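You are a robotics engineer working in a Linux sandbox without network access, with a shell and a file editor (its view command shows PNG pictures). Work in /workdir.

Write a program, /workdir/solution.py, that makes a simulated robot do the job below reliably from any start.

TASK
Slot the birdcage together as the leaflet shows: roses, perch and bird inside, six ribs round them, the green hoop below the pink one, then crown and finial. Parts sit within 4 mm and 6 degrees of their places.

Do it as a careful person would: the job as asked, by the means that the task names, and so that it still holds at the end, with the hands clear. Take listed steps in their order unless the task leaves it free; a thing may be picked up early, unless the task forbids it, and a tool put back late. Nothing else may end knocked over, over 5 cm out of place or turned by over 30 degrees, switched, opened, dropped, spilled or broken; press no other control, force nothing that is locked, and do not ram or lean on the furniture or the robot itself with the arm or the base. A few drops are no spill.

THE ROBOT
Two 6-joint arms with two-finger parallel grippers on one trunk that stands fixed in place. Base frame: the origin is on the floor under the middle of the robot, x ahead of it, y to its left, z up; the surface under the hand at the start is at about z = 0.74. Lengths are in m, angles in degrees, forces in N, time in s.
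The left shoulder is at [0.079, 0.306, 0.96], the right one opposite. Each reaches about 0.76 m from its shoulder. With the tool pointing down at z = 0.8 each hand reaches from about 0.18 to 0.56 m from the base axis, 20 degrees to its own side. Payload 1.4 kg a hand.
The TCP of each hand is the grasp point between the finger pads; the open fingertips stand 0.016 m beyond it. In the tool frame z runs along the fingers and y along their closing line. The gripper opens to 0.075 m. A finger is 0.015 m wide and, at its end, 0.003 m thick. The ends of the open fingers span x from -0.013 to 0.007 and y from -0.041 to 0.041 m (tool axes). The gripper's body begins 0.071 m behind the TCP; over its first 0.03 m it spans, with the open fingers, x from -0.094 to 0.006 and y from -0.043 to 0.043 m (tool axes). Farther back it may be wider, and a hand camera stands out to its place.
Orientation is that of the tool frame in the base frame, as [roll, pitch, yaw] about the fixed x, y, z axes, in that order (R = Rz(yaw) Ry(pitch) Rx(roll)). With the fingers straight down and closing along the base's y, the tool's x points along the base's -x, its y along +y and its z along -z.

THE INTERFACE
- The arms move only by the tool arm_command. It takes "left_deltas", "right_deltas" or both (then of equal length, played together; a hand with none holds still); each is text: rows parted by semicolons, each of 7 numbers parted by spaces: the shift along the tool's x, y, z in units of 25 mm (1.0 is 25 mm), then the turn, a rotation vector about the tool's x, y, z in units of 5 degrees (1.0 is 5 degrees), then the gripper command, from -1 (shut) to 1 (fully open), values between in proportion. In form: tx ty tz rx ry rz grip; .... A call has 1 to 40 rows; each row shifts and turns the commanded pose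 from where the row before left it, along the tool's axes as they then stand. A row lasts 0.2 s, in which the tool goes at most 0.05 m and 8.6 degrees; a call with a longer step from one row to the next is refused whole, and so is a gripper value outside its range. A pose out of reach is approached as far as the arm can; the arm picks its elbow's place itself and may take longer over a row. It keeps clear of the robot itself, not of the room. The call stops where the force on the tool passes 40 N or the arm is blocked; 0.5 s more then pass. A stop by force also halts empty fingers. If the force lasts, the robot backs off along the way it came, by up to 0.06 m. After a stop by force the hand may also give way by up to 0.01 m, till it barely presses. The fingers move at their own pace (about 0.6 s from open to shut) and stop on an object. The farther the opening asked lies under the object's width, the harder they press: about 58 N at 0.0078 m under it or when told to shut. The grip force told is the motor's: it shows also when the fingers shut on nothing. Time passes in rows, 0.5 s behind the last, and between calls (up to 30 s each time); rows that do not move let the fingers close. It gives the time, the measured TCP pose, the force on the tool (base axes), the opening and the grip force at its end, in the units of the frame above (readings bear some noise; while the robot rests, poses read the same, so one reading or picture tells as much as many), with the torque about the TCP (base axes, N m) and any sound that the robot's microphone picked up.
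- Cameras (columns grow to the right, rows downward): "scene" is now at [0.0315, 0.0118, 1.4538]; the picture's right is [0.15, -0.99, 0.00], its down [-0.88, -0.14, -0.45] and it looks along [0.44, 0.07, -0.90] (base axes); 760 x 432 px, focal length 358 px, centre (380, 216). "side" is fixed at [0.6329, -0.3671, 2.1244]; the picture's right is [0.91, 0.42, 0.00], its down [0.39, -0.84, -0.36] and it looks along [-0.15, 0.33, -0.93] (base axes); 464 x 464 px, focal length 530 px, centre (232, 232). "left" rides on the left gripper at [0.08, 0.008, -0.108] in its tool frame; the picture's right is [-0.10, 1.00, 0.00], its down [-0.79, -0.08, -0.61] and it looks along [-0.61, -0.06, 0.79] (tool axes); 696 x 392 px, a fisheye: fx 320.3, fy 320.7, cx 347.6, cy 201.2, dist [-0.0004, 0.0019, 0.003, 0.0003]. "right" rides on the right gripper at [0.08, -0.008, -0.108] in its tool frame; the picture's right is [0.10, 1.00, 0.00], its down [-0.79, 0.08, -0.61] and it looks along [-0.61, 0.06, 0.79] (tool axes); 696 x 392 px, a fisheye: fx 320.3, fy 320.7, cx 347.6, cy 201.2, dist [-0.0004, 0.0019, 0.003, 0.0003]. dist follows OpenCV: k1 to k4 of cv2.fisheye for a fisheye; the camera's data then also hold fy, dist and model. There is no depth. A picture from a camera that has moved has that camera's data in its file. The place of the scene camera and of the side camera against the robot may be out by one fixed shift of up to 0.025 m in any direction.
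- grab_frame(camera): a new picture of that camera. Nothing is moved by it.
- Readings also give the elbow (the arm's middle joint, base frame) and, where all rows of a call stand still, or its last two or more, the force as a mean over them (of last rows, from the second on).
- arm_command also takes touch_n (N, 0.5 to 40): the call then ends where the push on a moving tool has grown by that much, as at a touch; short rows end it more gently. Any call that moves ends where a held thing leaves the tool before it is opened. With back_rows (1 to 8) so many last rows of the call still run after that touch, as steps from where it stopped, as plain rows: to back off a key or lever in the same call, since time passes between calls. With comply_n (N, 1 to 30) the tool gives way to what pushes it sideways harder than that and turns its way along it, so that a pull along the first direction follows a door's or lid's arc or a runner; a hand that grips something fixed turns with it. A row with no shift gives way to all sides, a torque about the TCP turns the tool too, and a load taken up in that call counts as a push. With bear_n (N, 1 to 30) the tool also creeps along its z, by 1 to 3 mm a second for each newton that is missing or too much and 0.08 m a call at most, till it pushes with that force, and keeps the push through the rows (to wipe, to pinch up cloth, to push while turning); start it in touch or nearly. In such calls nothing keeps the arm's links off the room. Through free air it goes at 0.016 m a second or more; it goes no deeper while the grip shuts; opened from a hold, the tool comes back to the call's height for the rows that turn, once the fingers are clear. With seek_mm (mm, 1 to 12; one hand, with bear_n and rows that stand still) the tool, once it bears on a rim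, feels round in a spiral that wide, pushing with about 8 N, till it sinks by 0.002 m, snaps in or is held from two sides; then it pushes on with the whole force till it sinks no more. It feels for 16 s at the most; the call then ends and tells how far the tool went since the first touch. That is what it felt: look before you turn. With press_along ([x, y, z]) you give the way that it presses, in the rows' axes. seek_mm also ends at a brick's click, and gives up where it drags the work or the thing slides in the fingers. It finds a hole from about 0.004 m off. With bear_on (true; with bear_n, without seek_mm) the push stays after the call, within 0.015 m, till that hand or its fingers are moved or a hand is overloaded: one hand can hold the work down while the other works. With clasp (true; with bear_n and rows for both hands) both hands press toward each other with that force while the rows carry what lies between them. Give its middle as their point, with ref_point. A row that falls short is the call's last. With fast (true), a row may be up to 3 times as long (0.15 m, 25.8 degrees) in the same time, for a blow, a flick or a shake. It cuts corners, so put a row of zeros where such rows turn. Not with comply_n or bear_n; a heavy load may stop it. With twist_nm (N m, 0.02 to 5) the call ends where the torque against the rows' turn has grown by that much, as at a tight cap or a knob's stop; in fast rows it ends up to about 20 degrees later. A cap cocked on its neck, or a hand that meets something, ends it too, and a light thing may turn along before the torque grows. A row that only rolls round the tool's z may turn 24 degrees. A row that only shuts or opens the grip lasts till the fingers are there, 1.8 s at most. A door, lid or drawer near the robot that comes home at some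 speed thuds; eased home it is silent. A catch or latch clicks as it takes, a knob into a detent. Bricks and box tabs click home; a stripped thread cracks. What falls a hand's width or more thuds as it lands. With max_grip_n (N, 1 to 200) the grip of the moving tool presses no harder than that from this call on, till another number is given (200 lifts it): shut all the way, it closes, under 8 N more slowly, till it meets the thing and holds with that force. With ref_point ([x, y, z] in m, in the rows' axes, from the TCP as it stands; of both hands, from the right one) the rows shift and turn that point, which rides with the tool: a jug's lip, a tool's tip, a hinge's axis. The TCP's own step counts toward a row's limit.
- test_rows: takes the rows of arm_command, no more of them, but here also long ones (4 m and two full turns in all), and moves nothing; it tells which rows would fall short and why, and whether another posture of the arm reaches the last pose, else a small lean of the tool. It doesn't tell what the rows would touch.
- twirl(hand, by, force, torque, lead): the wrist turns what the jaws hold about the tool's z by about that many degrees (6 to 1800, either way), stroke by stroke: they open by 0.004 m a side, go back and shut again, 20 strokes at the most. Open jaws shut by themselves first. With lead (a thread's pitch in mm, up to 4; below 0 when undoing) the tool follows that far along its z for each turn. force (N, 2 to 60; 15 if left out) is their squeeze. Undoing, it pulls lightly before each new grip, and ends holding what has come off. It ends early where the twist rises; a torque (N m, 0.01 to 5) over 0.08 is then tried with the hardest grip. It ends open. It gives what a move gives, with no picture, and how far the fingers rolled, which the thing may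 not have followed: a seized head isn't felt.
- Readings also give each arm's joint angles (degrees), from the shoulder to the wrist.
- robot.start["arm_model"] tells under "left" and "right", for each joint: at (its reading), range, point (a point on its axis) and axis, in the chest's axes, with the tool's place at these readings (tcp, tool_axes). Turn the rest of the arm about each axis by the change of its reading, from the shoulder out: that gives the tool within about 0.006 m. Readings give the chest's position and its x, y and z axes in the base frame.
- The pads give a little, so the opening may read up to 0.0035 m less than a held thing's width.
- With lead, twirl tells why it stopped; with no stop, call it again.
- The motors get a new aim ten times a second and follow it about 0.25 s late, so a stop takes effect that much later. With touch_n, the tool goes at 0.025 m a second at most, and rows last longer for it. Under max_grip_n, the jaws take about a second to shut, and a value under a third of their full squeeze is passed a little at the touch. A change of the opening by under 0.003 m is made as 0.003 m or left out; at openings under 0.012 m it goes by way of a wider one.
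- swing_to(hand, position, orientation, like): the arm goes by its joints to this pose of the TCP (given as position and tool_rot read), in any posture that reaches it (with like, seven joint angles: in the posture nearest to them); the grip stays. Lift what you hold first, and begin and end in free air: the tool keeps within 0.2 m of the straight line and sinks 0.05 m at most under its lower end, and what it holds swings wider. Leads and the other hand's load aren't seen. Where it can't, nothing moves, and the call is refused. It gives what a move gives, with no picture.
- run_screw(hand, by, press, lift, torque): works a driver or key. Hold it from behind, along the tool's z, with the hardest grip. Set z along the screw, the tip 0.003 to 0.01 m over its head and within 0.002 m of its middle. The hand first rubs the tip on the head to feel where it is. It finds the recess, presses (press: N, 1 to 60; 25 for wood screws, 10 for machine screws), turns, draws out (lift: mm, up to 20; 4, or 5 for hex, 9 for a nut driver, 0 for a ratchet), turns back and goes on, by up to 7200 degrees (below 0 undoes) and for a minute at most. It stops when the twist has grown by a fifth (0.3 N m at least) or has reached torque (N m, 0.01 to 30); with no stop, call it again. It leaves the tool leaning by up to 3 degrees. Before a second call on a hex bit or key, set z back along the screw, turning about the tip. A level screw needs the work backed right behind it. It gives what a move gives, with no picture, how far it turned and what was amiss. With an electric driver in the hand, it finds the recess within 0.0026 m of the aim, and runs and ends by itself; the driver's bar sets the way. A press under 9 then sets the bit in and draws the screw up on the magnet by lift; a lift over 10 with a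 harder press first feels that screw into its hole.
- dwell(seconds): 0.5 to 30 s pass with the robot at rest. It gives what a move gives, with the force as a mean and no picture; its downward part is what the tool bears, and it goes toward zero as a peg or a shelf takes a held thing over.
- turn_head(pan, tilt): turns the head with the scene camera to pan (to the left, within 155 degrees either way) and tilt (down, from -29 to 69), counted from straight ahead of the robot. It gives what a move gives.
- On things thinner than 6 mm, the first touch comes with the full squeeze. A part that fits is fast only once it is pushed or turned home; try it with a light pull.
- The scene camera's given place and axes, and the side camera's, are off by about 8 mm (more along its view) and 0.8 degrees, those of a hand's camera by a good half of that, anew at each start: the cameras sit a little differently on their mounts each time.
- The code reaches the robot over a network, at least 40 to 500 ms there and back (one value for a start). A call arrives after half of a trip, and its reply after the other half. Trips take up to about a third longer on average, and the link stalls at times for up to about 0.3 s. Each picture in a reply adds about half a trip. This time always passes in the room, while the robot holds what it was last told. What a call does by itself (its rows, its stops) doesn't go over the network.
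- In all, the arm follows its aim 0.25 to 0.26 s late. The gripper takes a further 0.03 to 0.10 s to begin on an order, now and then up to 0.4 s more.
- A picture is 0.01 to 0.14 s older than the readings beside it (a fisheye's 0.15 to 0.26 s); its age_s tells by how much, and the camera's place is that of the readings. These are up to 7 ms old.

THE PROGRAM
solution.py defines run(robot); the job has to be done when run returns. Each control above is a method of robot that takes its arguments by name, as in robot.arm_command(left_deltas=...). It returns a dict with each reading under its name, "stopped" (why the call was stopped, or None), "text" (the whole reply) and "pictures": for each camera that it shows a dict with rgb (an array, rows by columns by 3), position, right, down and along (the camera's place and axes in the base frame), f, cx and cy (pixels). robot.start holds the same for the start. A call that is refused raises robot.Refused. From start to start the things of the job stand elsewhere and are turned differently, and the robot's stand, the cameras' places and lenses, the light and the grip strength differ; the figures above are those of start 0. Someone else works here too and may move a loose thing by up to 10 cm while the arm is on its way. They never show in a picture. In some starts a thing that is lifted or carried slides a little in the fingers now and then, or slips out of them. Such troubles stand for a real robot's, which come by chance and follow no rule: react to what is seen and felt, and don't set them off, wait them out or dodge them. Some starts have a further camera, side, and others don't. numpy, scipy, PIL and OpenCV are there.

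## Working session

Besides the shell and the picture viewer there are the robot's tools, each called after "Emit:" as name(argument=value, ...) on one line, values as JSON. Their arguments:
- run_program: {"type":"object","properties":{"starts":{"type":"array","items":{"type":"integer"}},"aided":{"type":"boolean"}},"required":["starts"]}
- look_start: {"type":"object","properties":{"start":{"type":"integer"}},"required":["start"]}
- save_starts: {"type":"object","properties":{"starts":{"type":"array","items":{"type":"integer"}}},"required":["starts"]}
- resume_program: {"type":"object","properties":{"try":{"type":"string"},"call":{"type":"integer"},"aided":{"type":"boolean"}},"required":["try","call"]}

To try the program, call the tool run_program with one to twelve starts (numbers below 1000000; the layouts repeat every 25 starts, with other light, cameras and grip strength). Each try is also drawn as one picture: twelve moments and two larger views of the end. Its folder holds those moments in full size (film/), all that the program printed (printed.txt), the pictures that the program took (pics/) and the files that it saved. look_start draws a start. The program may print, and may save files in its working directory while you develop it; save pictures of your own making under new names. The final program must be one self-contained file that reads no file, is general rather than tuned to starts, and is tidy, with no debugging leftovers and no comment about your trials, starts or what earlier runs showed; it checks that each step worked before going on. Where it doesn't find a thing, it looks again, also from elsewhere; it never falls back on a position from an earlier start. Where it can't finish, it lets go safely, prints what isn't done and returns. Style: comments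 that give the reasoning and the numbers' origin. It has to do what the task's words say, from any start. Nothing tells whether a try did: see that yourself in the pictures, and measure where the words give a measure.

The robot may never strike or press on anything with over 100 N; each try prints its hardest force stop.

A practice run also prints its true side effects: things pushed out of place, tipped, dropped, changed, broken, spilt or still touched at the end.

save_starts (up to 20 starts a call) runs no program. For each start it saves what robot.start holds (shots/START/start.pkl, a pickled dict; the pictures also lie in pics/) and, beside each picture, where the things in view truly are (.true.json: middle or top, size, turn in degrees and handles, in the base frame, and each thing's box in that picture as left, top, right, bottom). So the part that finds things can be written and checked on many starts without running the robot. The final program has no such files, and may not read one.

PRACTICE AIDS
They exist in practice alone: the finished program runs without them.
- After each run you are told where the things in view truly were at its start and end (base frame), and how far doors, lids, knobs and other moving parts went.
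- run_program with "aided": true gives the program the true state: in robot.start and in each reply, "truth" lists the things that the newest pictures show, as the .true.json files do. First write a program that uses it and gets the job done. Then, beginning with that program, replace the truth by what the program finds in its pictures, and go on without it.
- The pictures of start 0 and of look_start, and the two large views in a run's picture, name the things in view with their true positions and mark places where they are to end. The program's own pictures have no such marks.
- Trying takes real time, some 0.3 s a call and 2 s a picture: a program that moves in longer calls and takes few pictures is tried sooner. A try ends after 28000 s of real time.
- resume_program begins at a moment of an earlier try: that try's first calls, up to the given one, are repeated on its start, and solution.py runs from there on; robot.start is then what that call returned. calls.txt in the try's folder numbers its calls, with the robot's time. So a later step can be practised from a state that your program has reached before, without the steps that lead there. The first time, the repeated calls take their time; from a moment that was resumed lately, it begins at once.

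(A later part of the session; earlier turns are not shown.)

```bash
cd /workdir; cat src/e_shapes.py src/f_fit.py
```

```text
# ----------------------------------------------------------------------------------------------
# Shapes. Everything is a union of convex pieces, which serves for outlines, for what hides what, and
# for clearance. Sizes come from close pictures taken against the mat's grid. A part's origin is the
# point where it sits when it is in its place, z up.
# ----------------------------------------------------------------------------------------------

# Colours after white balance, as log(red/green), log(blue/green), their spreads, and a range of log brightness.
COLOURS = {
    "white": (0.00, 0.03, 0.10, 0.10, -1.2, 0.6),
    "dark": (0.00, 0.00, 0.15, 0.15, -3.0, -1.0),
    "hole": (0.00, 0.00, 0.15, 0.15, -3.0, -0.6),
    "mat": (-0.36, -0.11, 0.10, 0.08, -1.9, -0.3),
    "gold": (0.22, -0.70, 0.16, 0.25, -1.6, 0.4),
    "wood": (0.15, -0.22, 0.14, 0.16, -1.6, 0.4),
    "orange": (0.35, -0.60, 0.20, 0.30, -1.5, 0.3),
    "blue": (-0.45, 0.30, 0.22, 0.14, -1.6, 0.3),
    "rose": (0.48, 0.25, 0.22, 0.14, -2.2, 0.3),
    "stem": (-0.10, -0.35, 0.18, 0.20, -2.8, -0.9),
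    "pink": (0.33, 0.08, 0.13, 0.07, -1.5, 0.4),
    "green": (-0.22, -0.26, 0.10, 0.09, -1.5, 0.4),
}
COLOUR_NAMES = list(COLOURS)
COLOUR_TABLE = np.array(list(COLOURS.values()), np.float32)


class Solid:
    """pieces: (corner points, colour). rough(points) tells by how many mm the real outline may stray."""

    def __init__(self, pieces, rough=None):
        hulls = [ConvexHull(corners) for corners, _ in pieces]
        self.corners = [h.points[h.vertices] for h in hulls]
        self.planes = [np.unique(h.equations.round(5), axis=0) for h in hulls]
        self.colours = np.array([COLOUR_NAMES.index(colour) for _, colour in pieces])
        self.middles = np.array([(c.min(0) + c.max(0)) / 2 for c in self.corners])
        self.radii = np.array([np.linalg.norm(c - m, axis=1).max() for c, m in zip(self.corners, self.middles)])
        self.all_corners = np.vstack(self.corners)
        self.middle = (self.all_corners.min(0) + self.all_corners.max(0)) / 2
        self.radius = np.linalg.norm(self.all_corners - self.middle, axis=1).max()
        self.rough = rough or (lambda points: np.zeros(len(points)))
        self._triangles = np.vstack([h.points[h.simplices] for h in hulls])
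        self._skins = {}

    def skin(self, spacing=2.5):
        """Points on the surface, about one to a cube of that size."""
        if spacing not in self._skins:
            sides = self._triangles[:, 1:] - self._triangles[:, :1]
            area = np.linalg.norm(np.cross(sides[:, 0], sides[:, 1]), axis=1) / 2
            dice = np.random.default_rng(0)
            which = dice.choice(len(area), int(6 * area.sum() / spacing ** 2), p=area / area.sum())
            points = np.einsum("nk,nkj->nj", dice.dirichlet((1, 1, 1), len(which)), self._triangles[which])
            self._skins[spacing] = points[np.unique(np.round(points / spacing), axis=0, return_index=True)[1]]
        return self._skins[spacing]

    def cast(self, T, eye, rays):
        """How far each ray goes till it meets the solid at pose T, and the colour that it meets (-1: none)."""
        eye, rays = (eye - T[:3, 3]) @ T[:3, :3], rays @ T[:3, :3]
        distance, colour = np.full(len(rays), np.inf), np.full(len(rays), -1)
        if not np.any(np.sum((self.middle - eye) ** 2) - (rays @ (self.middle - eye)) ** 2 < self.radius ** 2):
            return distance, colour
        offsets = self.middles - eye
        along = rays @ offsets.T
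        near = (np.sum(offsets ** 2, 1) - along ** 2 < self.radii ** 2) & (along > -self.radii)
        for k in np.nonzero(near.any(0))[0]:
            those, planes = np.nonzero(near[:, k])[0], self.planes[k]
            slope = rays[those] @ planes[:, :3].T
            at = -(planes[:, :3] @ eye + planes[:, 3]) / np.where(slope == 0, 1e-12, slope)
            enters, leaves = np.where(slope < 0, at, 0).max(1), np.where(slope >= 0, at, np.inf).min(1)
            hit = (enters < leaves) & (enters < distance[those])
            distance[those[hit]], colour[those[hit]] = enters[hit], self.colours[k]
        return distance, colour


def lathe(profile, sides=20):
    """Corners of a body of revolution; profile is (z, radius) pairs. The polygon has the circle's mean radius."""
    ring = heading(np.arange(sides) * 360 / sides) * (1 + (np.pi / sides) ** 2 / 3)
    return np.vstack([ring * r + Z * z for z, r in profile])


def block(x, y, z):
    return np.array(list(itertools.product(x, y, z)), float)


def egg(centre, radii, pitch=0.0):
    ball = lathe([(np.sin(a), np.cos(a)) for a in np.radians(np.arange(-80, 81, 20))], 16) * 1.01
    return ball * radii @ turn(-Y * pitch).T + centre


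def peg(radius, length, colour="wood"):
    return lathe([(-length, 0.5 * radius), (0.25 * radius - length, 0.85 * radius),
                  (0.6 * radius - length, radius), (0.5, radius)], 12), colour


def make_rose():
    return Solid([peg(2.25, 8, "stem"), (lathe([(0, 6.1), (2, 6.1), (5, 4.8), (7, 4.8)]), "stem"),
                  (lathe([(7, 5.5), (9.5, 8.8), (13, 11.6), (16.5, 13.2), (20, 10.5), (24, 5.5)]), "rose")],
                 rough=lambda p: np.interp(p[:, 2], [6, 13], [0, 1.5]))


def make_perch():
    return Solid([peg(3.5, 10), (lathe([(0, 9), (3.5, 9), (6.5, 6)]), "gold"),
                  (lathe([(6, 6), (18, 6.8), (37, 5.8)]), "gold"), (lathe([(37, 5.8), (42, 8), (51, 8)]), "gold")])


def make_bird():
    tail = np.vstack([block([-13], [-4.5, 4.5], [11, 13.5]), block([-26], [-6, 6], [17, 19.5])])
    beak = lathe([(0, 2.2), (6.5, 0.3)], 8) @ turn(Y * 90).T + [19.5, 0, 26]
    return Solid([peg(2.5, 8), (lathe([(0, 6), (5, 5)]), "gold"), (egg([1, 0, 14], [17, 10, 11], 20), "blue"),
                  (egg([13.5, 0, 26.7], [7.2, 7.2, 7.2]), "blue"), (beak, "orange"), (tail, "blue"),
                  (egg([-2, 8.8, 15], [13, 2.2, 6], 10), "blue"), (egg([-2, -8.8, 15], [13, 2.2, 6], 10), "blue")])


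def make_finial():
    return Solid([peg(2.5, 8), (lathe([(0, 6.5), (2, 6.5), (5, 3.5)]), "white"),
                  (lathe([(5, 3.5), (8, 6), (12, 7.7), (15, 8), (19, 7.4), (24, 5.2), (28, 2.5)]), "white"),
                  (lathe([(28, 2.5), (29.5, 3.6), (32, 0.6)], 12), "white")])


def make_crown():
    return Solid([(lathe([(0, 27.5), (11, 27.5), (15, 25), (18.5, 18), (20.5, 9), (21, 3)], 36), "gold")])


# A rib, as rungs from its outer to its inner edge: (distance from the cage's axis, height over the floor).
RIB_RUNGS = np.array([
    [66, -18, 50, -18], [66, 0, 50, 0], [72, 0, 44.2, 0], [72, 2.5, 44.2, 2.5], [72, 7, 52.7, 7], [72, 25, 54.7, 25],
    [72, 35, 55, 35], [66, 35, 55, 35], [66, 42, 55.2, 42], [66, 70, 52.7, 70], [66, 87, 51.3, 87],
    [60, 87, 51.3, 87], [60, 105, 50.7, 105], [57.7, 119, 48.7, 117], [51.5, 131, 43.7, 127],
    [42, 142, 33.7, 137], [30.7, 149.5, 21.7, 143], [30.7, 155, 11, 144.5], [20.2, 155, 11, 155],
    [20.2, 161, 11, 161], [17.7, 164.7, 11, 165]])
RIB_THICKNESS = 4


def make_rib():
    """The origin is the middle of the tab at the shoulder; x points out of the cage."""
    pieces = []
    for low, high in zip(RIB_RUNGS, RIB_RUNGS[1:]):
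        if (low[1::2] != high[1::2]).any():
            quad = np.r_[low, high].reshape(4, 2)
            pieces.append(([(r - SLOT_RADIUS, side * RIB_THICKNESS / 2, z) for r, z in quad for side in (-1, 1)], "white"))
    return Solid(pieces)


def make_hoop(inner, colour):
    """A flat ring 6 mm thick with a scalloped rim and two tabs along x."""
    pieces = [([heading(a + b) * r + Z * z for b in (-5, 5) for r in (inner + 0.15, inner + 10.5) for z in (0, 6)], colour)
              for a in range(0, 360, 10)]
    pieces += [(block([side * (inner + 8), side * (inner + 35)], [-7, 7], [0, 6]), colour) for side in (-1, 1)]
    return Solid(pieces, rough=lambda p: 1.0 * (np.abs(np.hypot(p[:, 0], p[:, 1]) - inner - 10.5) < 2))


GREEN_INNER, PINK_INNER = 66.5, 60.5
SOLIDS = {"rose": make_rose(), "perch": make_perch(), "bird": make_bird(), "rib": make_rib(),
          "green hoop": make_hoop(GREEN_INNER, "green"), "pink hoop": make_hoop(PINK_INNER, "pink"),
          "crown": make_crown(), "finial": make_finial()}

FIXTURES = Solid([(lathe([(0, FLOOR_RADIUS), (FLOOR_TOP, FLOOR_RADIUS)], 48), "white"),
                  (lathe([(0, FLOOR_RADIUS + 4), (5, FLOOR_RADIUS + 4)], 48), "white")]
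                 + [(block(box[:2], box[2:], [0, top]), "wood") for box, top in BATTENS])

# A finger in the tool's frame, from its tip back: z, x of its back edge, thickness. Its front edge is at x = 6.
FINGER = np.array([[16, -5.4, 2.4], [8, -12.6, 3.85], [0, -19.2, 5.3], [-10, -26, 7], [-20, -37, 10.9],
                   [-33, -54, 16.3], [-48, -95, 22.6], [-66, -95, 28]])
FINGER_FRONT, WIDEST = 6, 75


@functools.lru_cache(64)
def gripper_solid(opening):
    pieces = [(block([-90, 5], [-48, 48], [-88, -62]), "dark"),
              (lathe([(-200, 29), (-88, 29)], 10) - X * 44, "dark")]
    for side in (-1, 1):
        for rows in (FINGER[:4], FINGER[3:6], FINGER[5:]):
            pieces.append(([(x, side * (opening / 2 + y), z) for z, back, thick in rows
                            for x in (FINGER_FRONT, back) for y in (0, thick)], "dark"))
    return Solid(pieces)
# ----------------------------------------------------------------------------------------------
# Fitting a shape's outline to the edges in one or more pictures
# ----------------------------------------------------------------------------------------------

def likeness(rgb, colour):
    """From 0 to 1: how well white-balanced colours go with an entry (or array of entries) of COLOURS."""
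    log, entry = np.log(np.maximum(rgb, 0) + 0.04), COLOUR_TABLE[colour]
    light = np.log(np.maximum(rgb.mean(-1), 0) + 0.04)
    off = (((log[..., 0] - log[..., 1] - entry[..., 0]) / entry[..., 2]) ** 2
           + ((log[..., 2] - log[..., 1] - entry[..., 1]) / entry[..., 3]) ** 2
           + ((light - np.clip(light, entry[..., 4], entry[..., 5])) / 0.2) ** 2)
    return np.exp(-0.5 * np.maximum(off - 1, 0))


def behind_balls(eye, rays, distance, balls):
    offsets = np.reshape(balls[0], (-1, 3)) - eye
    along = rays @ offsets.T
    return ((np.sum(offsets ** 2, 1) - along ** 2 < np.square(balls[1])) & (along > balls[1])
            & (along < np.reshape(distance, (-1, 1)))).any(1)


def in_sight(eye, points, screens, balls, slack=1.0):
    rays, distance = unit(points - eye), np.linalg.norm(points - eye, axis=1)
    free = ~behind_balls(eye, rays, distance, balls)
    for solid, T in screens:
        free[free] = solid.cast(T, eye, rays[free])[0] > distance[free] - slack
    return free


def unhidden(view, points, screens, slack=1.0):
    """Which points the camera sees past the arms and the given (solid, pose) pairs."""
    free = view.shows(view.pixels(points))
    free[free] = in_sight(view.T[:3, 3], points[free], screens, view.arms, slack)
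    return free


def outline(solid, T, view, screens=(), pitch=2.0):
    """Visible outline points about pitch pixels apart: place, outward direction, colour inside, roughness."""
    eye = view.T[:3, 3]
    local_eye = (eye - T[:3, 3]) @ T[:3, :3]
    points, outward, colours = [], [], []
    for corners, middle, colour in zip(solid.corners, solid.middles, solid.colours):
        sight, offsets = unit(middle - local_eye), corners - local_eye
        right = unit(np.array([sight[1] - 0.3 * sight[2], 0.5 * sight[2] - sight[0], 0.3 * sight[0] - 0.5 * sight[1]]))
        flat = offsets @ np.array([right, np.cross(sight, right)]).T / np.maximum(offsets @ sight, 1)[:, None] * view.f[0]
        loop = cv2.convexHull(flat.astype(np.float32), returnPoints=False)[:, 0]
        loop = np.r_[loop, loop[0]]
        way = np.r_[0, np.cumsum(np.linalg.norm(np.diff(flat[loop], axis=0), axis=1) + 1e-9)]
        stops = np.arange(min(pitch, way[-1]) / 2, way[-1], pitch)
        k = np.searchsorted(way, stops) - 1
        edges = corners[loop[k + 1]] - corners[loop[k]]
        found = corners[loop[k]] + edges * ((stops - way[k]) / (way[k + 1] - way[k]))[:, None]
        points.append(found)
        outward.append(np.cross(edges, found - local_eye))
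        colours.append(np.full(len(found), colour))
    local, colours = np.vstack(points), np.concatenate(colours)
    points, outward = carry(T, local), unit(np.vstack(outward)) @ T[:3, :3].T
    distance = np.linalg.norm(points - eye, axis=1)
    pixel = (distance / view.f[0])[:, None] * outward
    keep = solid.cast(T, eye, unit(points + 1.0 * pixel - eye))[1] != colours
    reach, inside = solid.cast(T, eye, unit(points[keep] - 1.0 * pixel[keep] - eye))
    keep[keep] = (inside == colours[keep]) & (reach > distance[keep] - 0.6 * solid.radius - 3)
    for side in (-2, 2):
        keep[keep] = unhidden(view, points[keep] + side * pixel[keep], screens)
    return points[keep], outward[keep], colours[keep], solid.rough(local[keep])


GRID_LINE = -1      # in place of a colour: a thin light line on the mat rather than an edge


def edge_strength(line, colours):
    """Along rows of colours half a pixel apart: a signal that peaks at edges, and each place's worth as one."""
    inside, outside = (line[:, :-8] + line[:, 1:-7]) / 2, (line[:, 8:] + line[:, 7:-1]) / 2
    change, tint = line[:, 6:-2] + line[:, 5:-3] - line[:, 3:-5] - line[:, 2:-6], unit(inside + outside + 0.05)
    size = np.sqrt(np.sum(change ** 2, -1) + 3 * np.sum(np.cross(change, tint) ** 2, -1))
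    # Thin lines and shadows leave the tint alike on both sides, so tint counts more than brightness.
    jump = outside - inside
    contrast = np.sqrt(np.sum(jump ** 2, -1) + 12 * np.sum(np.cross(jump, tint) ** 2, -1))
    contrast /= np.linalg.norm(inside + outside, axis=-1) / 2 + 0.15
    weight = (contrast ** 2 / (contrast ** 2 + 0.2 ** 2) * (0.15 + 0.85 * likeness(inside, colours[:, None]))
              * (1 - 0.5 * likeness(outside, colours[:, None])))
    return size, weight


def line_strength(line):
    light = np.log(line.sum(-1) + 0.1)
    ridge = (light[:, 3:-5] + light[:, 4:-4] + light[:, 5:-3]) / 3 - (light[:, :-8] + light[:, 8:]) / 2
    sides = np.minimum(*(likeness(side, COLOUR_NAMES.index("mat")) for side in (line[:, :-8], line[:, 8:])))
    return ridge, sides * np.maximum(ridge, 0) ** 2 / (ridge ** 2 + 0.035 ** 2)


def edge_candidates(view, pixels, normals, colours, reach):
    """The four likeliest edges on each search line: offsets (px) and weights from 0 to 1."""
    step = 0.5
    offsets = np.arange(-reach - 3, reach + 3.01, step)
    spots, along = pixels[:, None] + offsets[:, None] * normals[:, None], normals[:, None, ::-1] * [1, -1]
    if colours[0] == GRID_LINE:
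        size, weight = line_strength(sum(sample(view.balanced, spots + k * along) for k in (-2.4, -0.8, 0.8, 2.4)) / 4)
    else:
        size, weight = edge_strength(sum(sample(view.balanced, spots + k * along) for k in (-0.5, 0.5)) / 2, colours)
    before, here, after = size[:, :-2], size[:, 1:-1], size[:, 2:]
    weight = weight[:, 1:-1] * ((here > before) & (here >= after))
    places = offsets[5:-5] + step * np.clip((before - after) / np.minimum(2 * (before + after - 2 * here), -1e-9), -1, 1)
    best = np.argsort(-weight, 1)[:, :4]
    return np.take_along_axis(places, best, 1), np.take_along_axis(weight, best, 1)


Fit = collections.namedtuple("Fit", "T covariance support count")


def fit_edges(outlines, guess, covariance, rounds=4, tries=1500):
    """The pose near guess whose outlines lie best on edges. outlines(T) gives (view, outline) pairs.

    covariance is the guess's, for a step about its origin. support is the share of the outline that found its edge."""
    dice, prior = np.random.default_rng(1), np.linalg.inv(covariance)
    T, spread = guess, covariance
    for round_ in range(rounds):
        J, places, weights, blur = [], [], [], []
        for view, (points, outward, colours, rough) in outlines(T):
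            if len(points):
                pixels = view.pixels(points)
                normals = view.pixels(points + 0.1 * outward) - pixels
                scale = np.linalg.norm(normals, axis=1) * 10
                J.append(np.c_[outward, np.radians(np.cross(points - T[:3, 3], outward))] * scale[:, None])
                reach = int(np.clip(2.5 * np.sqrt(np.sum(J[-1] @ spread * J[-1], 1).max()) + 3, 4, 40))
                found = edge_candidates(view, pixels, unit(normals), colours, reach)
                places.append(found[0]), weights.append(found[1]), blur.append(rough * scale)
        if sum(map(len, J)) < 12:
            return Fit(guess, covariance, 0.0, 0)
        J, places, weights, blur = np.vstack(J), np.vstack(places), np.vstack(weights), np.concatenate(blur)
        home, x = step_between(T, guess), np.zeros(6)
        # Neighbouring points err together: about ten of them count as one measurement.
        worth = 0.1
        if round_ < rounds - 2:
            some = slice(None, None, len(J) // 150 + 1)
            cloud = spread
            for width in (2.5, 1.8, 1.3):
                steps = np.vstack([x, x + dice.standard_normal((tries, 6)) @ np.linalg.cholesky(cloud).T])
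                miss = ((steps @ J[some].T)[..., None] - places[some]).astype(np.float32)
                score = (weights[some] * np.exp(-0.5 * miss ** 2 / (width ** 2 + blur[some, None] ** 2))).max(2).mean(1)
                score = 3 * worth * len(J) * score - 0.5 * np.sum((steps - home) @ prior * (steps - home), 1)
                top = steps[np.argsort(-score)[:25]]
                x, cloud = top[0], (top - top[0]).T @ (top - top[0]) / len(top) + 0.003 * spread
        for width in (1.5, 1.5, 1.0, 1.0, 0.8, 0.8):
            variance = (width ** 2 + blur ** 2)[:, None]
            miss = places - (J @ x)[:, None]
            match = weights * np.exp(-0.5 * miss ** 2 / variance)
            share = worth * match / (match.sum(1, keepdims=True) + 0.12) / (0.4 ** 2 + blur[:, None] ** 2)
            H = (J.T * share.sum(1)) @ J + prior
            x = x + np.linalg.solve(H, J.T @ (share * miss).sum(1) + prior @ (home - x))
        T, spread = nudged(T, x), 0.12 * spread + 4 * np.linalg.inv(H)
    support = np.minimum(1.6 * (weights * np.exp(-0.5 * miss ** 2 / (1.2 ** 2 + blur[:, None] ** 2))).max(1), 1)
    return Fit(T, np.linalg.inv(H), support.mean(), len(J))


def fit_solid(solid, guess, covariance, views, screens=(), **options):
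    """Each view brings its own fingers as screens; further screens are whatever else may stand in the way."""
    pitch = 2.0 if solid.radius < 50 else 3.5
    return fit_edges(lambda T: [(v, outline(solid, T, v, [*v.screens, *screens], pitch)) for v in views],
                     guess, covariance, **options)


def board_marks():
    """Points 1 mm apart on the board's sharp edges and grid lines: place, tangent, outward direction, colour."""
    marks = []

    def line(a, b, colour):
        a, b = np.array(a, float), np.array(b, float)
        count = int(np.linalg.norm(b - a))
        marks.append(np.c_[a + (np.arange(count)[:, None] + 0.5) / count * (b - a),
                           np.tile(np.r_[unit(b - a), np.cross(unit(b - a), Z), colour], (count, 1))])

    def box(sides, z, colour, T=np.eye(4)):
        corners = carry(T, [(sides[i], sides[j], z) for i, j in ((0, 2), (1, 2), (1, 3), (0, 3), (0, 2))])
        for a, b in zip(corners, corners[1:]):
            line(a, b, COLOUR_NAMES.index(colour))

    def circle(centre, radius, colour):
        out = heading(np.arange(0, 360, 57.3 / radius))
        marks.append(np.c_[centre + radius * out, np.cross(Z, out), out, np.full(len(out), COLOUR_NAMES.index(colour))])

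    box(MAT, 0, "mat"), box(RACK, RACK_TOP, "wood"), box(STRIP, STRIP_TOP, "wood")
    circle(Z * FLOOR_TOP, FLOOR_RADIUS, "white"), circle(Z * FLOOR_TOP, 3.55, "hole")
    for angle in (60, -60, 180):
        circle(heading(angle) * ROSE_RADIUS + Z * FLOOR_TOP, 2.6, "hole")
    for angle in range(30, 360, 60):
        box((SLOT_RADIUS - 8.1, SLOT_RADIUS + 8.1, -2, 2), FLOOR_TOP, "hole", pose(turn(Z * angle)))
    for x in np.arange(GRID[0], GRID[1] + 1, CELL):
        line((x, GRID[2], 0), (x, GRID[3], 0), GRID_LINE)
    for y in np.arange(GRID[2], GRID[3] + 1, CELL):
        line((GRID[0], y, 0), (GRID[1], y, 0), GRID_LINE)
    marks = np.vstack(marks)
    return marks[:, :3], marks[:, 3:6], marks[:, 6:9], marks[:, 9].astype(int)


MARKS = board_marks()
LOCATED = 0.58          # a true fit of the board has a support of 0.65 to 0.95, one that is a cell off about 0.5


def locate_camera(view, covariance, screens=()):
    """Fits the board into a picture taken from about view.T. Returns a Fit of the camera's pose."""
    points, tangents, outward, colours = MARKS
    eye, pixels = view.T[:3, 3], view.pixels(points)
    across = unit(np.cross(tangents, points - eye))
    squeeze = np.sum(across * outward, 1)
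    across *= np.sign(squeeze)[:, None]
    scale = view.f[0] / np.linalg.norm(points - eye, axis=1)
    # Thinned out evenly in the picture; the floor's holes count most, as they are what the parts go into.
    pitch = np.select([colours == GRID_LINE, colours == COLOUR_NAMES.index("hole")], [9.0, 1.5], 5.0)
    way = np.cumsum(np.minimum(np.linalg.norm(view.pixels(points + tangents) - pixels, axis=1) / pitch, 1))
    keep = (np.diff(np.floor(way), prepend=0) > 0) & view.shows(pixels, 6)
    keep &= np.abs(squeeze) * scale * np.select([colours == GRID_LINE, pitch < 2], [CELL / 7, 4.6 / 2.5], 10) > 1
    keep[keep] = unhidden(view, points[keep] + 0.3 * Z, [(FIXTURES, np.eye(4)), *view.screens, *screens], 3)

    def outlines(*groups):
        return lambda T: [(view, (carry(T, points[g]), across[g] @ T[:3, :3].T, colours[g], rough + np.zeros(g.sum())))
                          for g, rough in groups]

    holes = pitch < 2
    edges, lines = [(keep & ~holes & (colours != GRID_LINE), 0.6), (keep & holes, 0.1)], [(keep & (colours == GRID_LINE), 0)]
    # The edges say which cell of the grid it is; the grid then gives the fine fit.
    covariance, T = spread_at(covariance, -eye), np.eye(4)
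    if np.trace(covariance[:3, :3]) > 3 * 3.0 ** 2:
        coarse = fit_edges(outlines(*edges), T, covariance, 4)
        T, covariance = coarse.T, np.linalg.inv(np.linalg.inv(12 * coarse.covariance) + np.linalg.inv(covariance))
    fit = fit_edges(outlines(*edges, *lines), T, covariance, 3, 600)
    return Fit(inverse(fit.T) @ view.T, spread_at(fit.covariance, eye), fit.support, fit.count)


# Where the hand cameras are meant to sit, as the start's data give it. Each is really some mm off.
MOUNT = {"left": pose(turn([-28.47, -31.37, 91.74]), [79.9, 7.7, -107.6]),
         "right": pose(turn([-30.55, -27.71, 81.08]), [79.9, -7.7, -107.6])}


def find_mount(hand, views):
    """The camera's true place on the gripper, from the outline of the open fingers in its own pictures."""
    def finger_edges(view, T):
        z, low = np.arange(15, -48, -1.0), np.arange(15, -20, -0.7)
        thick, back = np.interp(-z, -FINGER[:, 0], FINGER[:, 2]), np.interp(low, [-20, -10, 0, 8, 16],
                                                                            [-31.8, -25.6, -19.2, -12.6, -5.4])
        points, outward = [], []
        for side in (-1, 1):
            for curve, out in ((np.c_[0 * z + FINGER_FRONT, side * (view.opening / 2 + thick), z], side * Y),
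                               (np.c_[back, 0 * low + side * view.opening / 2, low], -side * Y)):
                curve = carry(T, curve)
                across = unit(np.cross(np.gradient(curve, axis=0), curve - view.T[:3, 3]))
                points.append(curve), outward.append(across * np.sign(across @ out)[:, None])
        points = np.vstack(points)
        return points, np.vstack(outward), np.full(len(points), COLOUR_NAMES.index("dark")), np.zeros(len(points))

    views = [copy.copy(view) for view in views]
    for view in views:
        view.T = MOUNT[hand]
    fit = fit_edges(lambda T: [(v, finger_edges(v, T)) for v in views], np.eye(4),
                    spread_at(spread_of(4.5, 0.3), -MOUNT[hand][:3, 3]), 5)
    return inverse(fit.T) @ MOUNT[hand], fit.support
```

```bash
cd /workdir; cat src/g_room.py src/h_rig.py
```

```text
# ----------------------------------------------------------------------------------------------
# Clearance. An arm is a set of balls; what stands around is a cloud of surface points.
# ----------------------------------------------------------------------------------------------

@functools.lru_cache(256)
def gripper_balls(opening):
    """Centres in the tool's frame and radii, for the fingers, the body, the camera and its stalk."""
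    balls, z = [], 14.8
    while z > -62:
        back, thick = (np.interp(-z, -FINGER[:, 0], FINGER[:, k]) for k in (1, 2))
        r = thick / 2
        count = int((FINGER_FRONT - back - thick) / max(4, 1.4 * r)) + 2
        balls += [(x, side * (opening / 2 + r), z, r)
                  for x in np.linspace(FINGER_FRONT - r, back + r, count) for side in (-1, 1)]
        z -= max(3.5, 1.3 * r)
    balls += [(x, y, -75, 16) for x in (-8, -30, -52, -76) for y in (-35, -12, 12, 35)]
    balls += [(-44, 0, z, 32) for z in (-105, -130, -155, -180)]
    balls += [(x, 0, -120, 10) for x in (0, 15, 30, 45, 60)] + [(82, y, -110, 22) for y in (-6, 6)]
    balls = np.array(balls)
    return balls[:, :3], balls[:, 3]


OUTERMOST = np.array([[0, 0, 14, 0], [82, 0, -110, 22], [-44, 0, -180, 32],
                      *([x, y, -75, 16] for x in (-8, -76) for y in (-35, 35))], float)


def place_all(poses, points):
    return points @ np.swapaxes(poses[:, :3, :3], 1, 2) + poses[:, None, :3, 3]


def arm_balls(hand, board, poses, opening):
    """The whole arm's balls in the board's frame, for an array of tool poses."""
    points, axes, _ = chain(hand, joints_for(hand, board @ poses)[0])
    shoulder, elbow, wrist, fork = points[:, 1], points[:, 2], points[:, 3], points[:, 4]
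    links = np.stack([shoulder + s * (elbow - shoulder) for s in (0.4, 0.7, 1)]
                     + [elbow + s * (wrist - elbow) for s in (0.2, 0.4, 0.6, 0.8, 1)] + [fork + 42 * axes[:, 4]], 1)
    centres, radii = gripper_balls(round(opening))
    return (np.concatenate([place_all(poses, centres), carry(inverse(board), links)], 1),
            np.r_[radii, 48, 48, 52, 48, 45, 45, 42, 42, 38])


BEAM_FRONT, BEAM_Z = 165, (790, 856)      # base frame: the beam that both arms stand on, as their cameras see it
BEAM = Solid([(block([-50, BEAM_FRONT], [-450, 450], BEAM_Z), "dark")])
LEAFLET_FRONT = MAT[1] + 45               # the leaflet stands behind the mat


class Room:
    """What a hand has to keep clear of: things as (solid, pose) pairs, and perhaps the other arm's balls."""

    def __init__(self, board, things, other_arm=None):
        self.board, self.other_arm = board, other_arm
        self.tree = cKDTree(np.vstack([np.zeros((0, 3))] + [carry(T, solid.skin()) for solid, T in things]))

    def arm_gaps(self, centres, radii):
        others, sizes = self.other_arm
        return ((cdist(centres.reshape(-1, 3), others) - sizes).min(1).reshape(centres.shape[:2]) - radii).min(1)

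    def gaps(self, centres, radii):
        """The least gap for each row of balls; gaps over 30 mm aren't told apart."""
        gap = np.full(centres.shape[:2], 30.0)
        for those in (radii < 12, radii >= 12):
            if those.any():
                far = 30 + radii[those].max()
                gap[:, those] = np.minimum(self.tree.query(centres[:, those], distance_upper_bound=far)[0], far) - radii[those]
        # It does no harm if a fingertip or a load grazes the mat, so for them it counts as a little lower.
        gap = np.minimum(gap, centres[..., 2] - ground_under(centres) - radii + 2.5 * (radii < 3))
        gap = np.minimum(gap, np.maximum(LEAFLET_FRONT - centres[..., 0], centres[..., 2] - 350) - radii)
        x, _, z = np.moveaxis(carry(self.board, centres), -1, 0)
        beam = np.hypot(np.maximum(x - BEAM_FRONT, 0), z - np.clip(z, *BEAM_Z)) - 5       # the robot's own margin
        gap = np.minimum(np.minimum(gap, beam - radii).min(1), 30)
        return gap if self.other_arm is None or not len(gap) else np.minimum(gap, self.arm_gaps(centres, radii))

    def roughly_clear(self, poses, margin):
        """A quick first sieve for tool poses, by the gripper's outermost balls alone."""
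        return self.gaps(place_all(poses, OUTERMOST[:, :3]), OUTERMOST[:, 3]) > margin

    def clearance(self, hand, poses, opening, load=None):
        """For each tool pose the least gap round the arm and its load (a solid and its pose in the tool)."""
        if not len(poses):
            return np.zeros(0)
        gap = self.gaps(*arm_balls(hand, self.board, poses, opening))
        if load is not None:
            points = carry(load[1], load[0].skin(5.0))
            gap = np.minimum(gap, self.gaps(place_all(poses, points), np.zeros(len(points))))
        return gap


def straight(A, B, step=10.0):
    """Poses on the straight way from A to B, without A."""
    change = step_between(A, B)
    count = int(max(np.linalg.norm(change[:3]) / step, np.linalg.norm(change[3:]) / 3)) + 1
    return np.array([nudged(A, change * k / count) for k in range(1, count + 1)])


def by_joints(hand, board, A, B):
    """Poses on the way that turns each joint evenly from A to B, without A."""
    a, b = joints_for(hand, board @ np.array([A, B]))[0]
    count = int(np.abs(b - a).max() / 2) + 1
    return np.concatenate([inverse(board) @ chain(hand, a + np.arange(1, count)[:, None] / count * (b - a))[2], [B]])


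def find_way(room, hand, A, B, opening, load=None):
    """A way from A to B that stays in reach and 20 mm clear of everything (less near its ends), or None."""
    ends = room.clearance(hand, np.array([A, B]), opening, load)
    least_room = min(3.0, *joints_for(hand, room.board @ np.array([A, B]))[1]) - 1

    def fine(way):
        if joints_for(hand, room.board @ way)[1].min() < least_room:
            return False
        away = [np.linalg.norm(way[:, :3, 3] - end[:3, 3], axis=1) for end in (A, B)]
        need = np.minimum(20, np.minimum(*(gap - 1.5 + 0.25 * np.maximum(d - 25, 0) for gap, d in zip(ends, away))))
        return all((room.clearance(hand, way[k::4], opening, load) >= need[k::4]).all() for k in range(min(4, len(way))))

    def exits(T):
        return [T] + [shifted(T, Z * up - T[:3, 2] * back)
                      for up, back in ((40, 0), (15, 40), (90, 0), (60, 60), (150, 0), (130, 70), (220, 30))]

    def length(stops):
        return np.abs(np.diff(joints_for(hand, room.board @ np.array(stops))[0], axis=0)).max(1).sum()

    starts = [T for T in exits(A) if T is A or fine(straight(A, T))]
    goals = [T for T in exits(B) if T is B or fine(straight(B, T))]
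    routes = sorted(([a, b] for a in starts for b in goals), key=lambda r: length([A, *r, B]))
    dice, joints = np.random.default_rng(2), joints_for(hand, room.board @ np.array([A, B]))[0]
    detours = []
    for _ in range(150):
        middle = joints.mean(0) + dice.normal(0, [25, 20, 20, 20, 25, 25]) - [0, 15, 0, 0, 0, 0]
        middle = inverse(room.board) @ chain(hand, np.clip(middle, JOINT_LOW + 20, JOINT_HIGH - 10))[2]
        detours.append([starts[dice.integers(len(starts))], middle, goals[dice.integers(len(goals))]])
    for route in itertools.chain(routes, sorted(detours, key=lambda r: length([A, *r, B]))):
        way = np.concatenate([by_joints(hand, room.board, a, b) for a, b in zip(route, route[1:])])
        if fine(way):
            return np.concatenate([straight(A, route[0]), way, straight(route[-1], B)])
    return None
# ----------------------------------------------------------------------------------------------
# The robot, seen from the board: true poses go in and come out, rows and readings stay in here.
# ----------------------------------------------------------------------------------------------

class Trouble(Exception):
    """A step did not work out; the caller looks again and tries anew."""


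class Rig:
    def __init__(self, robot):
        self.robot, self.reply = robot, robot.start
        first = {name: View(robot.start["pictures"][name]) for name in ("scene", *HANDS)}
        self.white = dict.fromkeys(first, np.float32([180, 180, 180]))
        self.mount, self.finger_views = dict(MOUNT), {hand: [] for hand in HANDS}
        self.board, places = find_board(first.values()), []
        for name, view in first.items():
            self._balance(name, view)
            view.T = inverse(self.board) @ view.told
            fit = locate_camera(view, spread_of(20, 2.5))
            if fit.support > 0.62:
                places.append(step_between(self.board, view.told @ inverse(fit.T)) * [1, 1, 0, 0, 0, 1])
        self.board = nudged(self.board, np.median(places or [np.zeros(6)], 0))
        self.error = {hand: ArmError(hand, self.reading(hand)) for hand in HANDS}
        self.aim = {hand: self.reading(hand) for hand in HANDS}     # where the rows are thought to have sent the tool
        self.asked = dict.fromkeys(HANDS, WIDEST)                   # the opening that the rows ask for
        self.first_views = [self._from_hand(hand, first[hand], ()) for hand in HANDS] + [self._from_head(first["scene"], ())]

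    def reading(self, hand):
        R = Rotation.from_euler("xyz", self.reply[hand + "_tool_rot"], degrees=True).as_matrix()
        return pose(R, np.array(self.reply[hand + "_position"]) * 1000)

    def opening(self, hand):
        return self.reply[hand + "_grip_width"] * 1000

    def tool(self, hand):
        return inverse(self.board) @ self.error[hand].true_pose(self.reading(hand))[0]

    def balls(self, hand):
        centres, radii = arm_balls(hand, self.board, self.tool(hand)[None], self.opening(hand))
        return centres[0], radii

    def look(self, camera, things=()):
        """A new picture, located against the board. things are what may hide the board's marks."""
        view = View(self.robot.grab_frame(camera=camera)["pictures"][camera])
        return self._from_hand(camera, view, things) if camera in HANDS else self._from_head(view, things)

    def _balance(self, camera, view):
        white = white_of(view)
        self.white[camera] = self.white[camera] if white is None else white
        view.balanced = view.rgb / self.white[camera]

    def _mark_arms(self, view, hands):
        view.screens = [(gripper_solid(round(self.opening(hand))), self.tool(hand)) for hand in HANDS]
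        view.screens.append((BEAM, inverse(self.board)))
        centres, radii = map(np.concatenate, zip(*map(self.balls, hands)))
        view.arms = centres[radii > 20], radii[radii > 20] + 5

    def _from_head(self, view, things):
        self._balance("scene", view)
        self._mark_arms(view, HANDS)
        view.T = inverse(self.board) @ view.told
        fit = locate_camera(view, spread_of(20, 2.5), things)
        view.T, view.located = fit.T, fit.support > LOCATED
        return view

    def _from_hand(self, hand, view, things):
        """Finds where a hand's picture was taken from, and learns the arm's error from that."""
        self._balance(hand, view)
        view.opening = self.opening(hand)
        if len(self.finger_views[hand]) < 4 and self.asked[hand] > 30:
            self.finger_views[hand].append(view)
            self.mount[hand] = find_mount(hand, self.finger_views[hand])[0]

        def expect():
            self._mark_arms(view, [OTHER[hand]])
            view.tool = self.tool(hand)
            view.T = view.tool @ self.mount[hand]

        expect()
        covariance = spread_turned(self.error[hand].true_pose(self.reading(hand))[1], self.board[:3, :3].T)
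        # The second, wider try is for a board that has been nudged.
        for leeway in (spread_of(2, 0.3), spread_of(12, 1.5)):
            fit = locate_camera(view, 2 * spread_at(covariance, (view.T - view.tool)[:3, 3]) + leeway, things)
            view.located = fit.support > LOCATED and fit.count > 80
            if view.located:
                found = fit.T @ inverse(self.mount[hand])
                noise = spread_at(0.3 * fit.covariance, (found - fit.T)[:3, 3]) + spread_of(0.1, 0.03)
                self._learn(hand, found, noise, np.sqrt(np.trace((covariance + noise)[:2, :2])))
                expect()
                break
        return view

    def _learn(self, hand, found, noise, doubt):
        """What the arm's own error can't account for is put down to the board, which lies loose on the table."""
        expected = self.tool(hand)
        surprise = step_between(found, expected)
        if np.linalg.norm(surprise[:2]) > 3 + 3 * doubt:
            self.board = self.board @ nudged(np.eye(4), surprise * [1, 1, 0, 0, 0, 1], found[:3, 3])
        self.error[hand].learn(self.reading(hand), self.board @ found, spread_turned(noise, self.board[:3, :3]))

    def send(self, hand, aims, pace=40.0, opening=None, pressing=False, **options):
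        """Plays rows through these poses, which are readings, at pace mm a row; then sets the jaws to opening.

        Returns why the robot stopped, or None."""
        def size(A, B):
            change = step_between(A, B)
            return max(np.linalg.norm(change[:3]) / pace, np.linalg.norm(change[3:]) / min(8.0, pace / 3))

        stops = [self.aim[hand]]
        for aim, after in zip(aims, [*aims[1:], None]):
            if after is None or size(stops[-1], after) > 1:
                change, count = step_between(stops[-1], aim), int(size(stops[-1], aim)) + 1
                stops += [nudged(stops[-1], change * k / count) for k in range(1, count + 1)]
        rows = [(B, inverse(A) @ B, self.asked[hand]) for A, B in zip(stops, stops[1:])]
        if opening is not None and (opening != self.asked[hand] or not rows):
            rows.append((stops[-1], np.eye(4), opening))
        for first in range(0, len(rows), 40):
            part = rows[first:first + 40]
            text = "; ".join("%.4f " * 6 % (*S[:3, 3] / 25, *turn_of(S[:3, :3]) / 5) + "%.3f" % (2 * jaws / WIDEST - 1)
                             for _, S, jaws in part)
            self.reply = self.robot.arm_command(**{hand + "_deltas": text}, **options)
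            stopped, read, error = self.reply["stopped"], self.reading(hand), self.error[hand]
            if stopped:
                self.aim[hand] = read
                error.moved_to(read)
                return stopped
            for aim, _, _ in part[:-1]:
                if abs(joints_for(hand, aim)[0][0] - error.last_joints[0]) > 0.5:
                    error.moved_to(aim)
            error.moved_to(read)
            self.aim[hand], _, self.asked[hand] = part[-1]
            if not pressing:
                # A free tool comes to rest a millimetre off its aim, now here, now there; a larger miss means
                # that the aim wasn't where it was thought to be.
                miss = step_between(self.aim[hand], read)
                self.aim[hand] = nudged(self.aim[hand], miss * (1.0 if np.abs(miss).max() > 3 else 0.6))
        return None

    def follow(self, hand, way, **options):
        return self.send(hand, [self.error[hand].reading_for(self.board @ T) for T in way], **options)

    def move(self, hand, goal, pace=12.0, **options):
        return self.follow(hand, straight(self.tool(hand), goal), pace=pace, **options)

    def shift(self, hand, *offsets, pace=12.0, **options):
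        """Straight moves to these offsets from the present aim, so that nothing else is asked of the joints."""
        return self.send(hand, [shifted(self.aim[hand], self.board[:3, :3] @ by) for by in offsets], pace=pace, **options)

    def settle(self, hand, goal, within, point=np.zeros(3), tries=3):
        """Sends the tool to goal again till a point that rides with it is within so many mm, height counting half."""
        for _ in range(tries):
            if np.linalg.norm((carry(goal, point) - carry(self.tool(hand), point)) * [1, 1, 0.5]) < within:
                return
            if self.move(hand, goal):
                raise Trouble("the %s hand was stopped" % hand)

    def set_jaws(self, hand, opening, force=200):
        return self.send(hand, [], opening=opening, pressing=True, max_grip_n=force)
```

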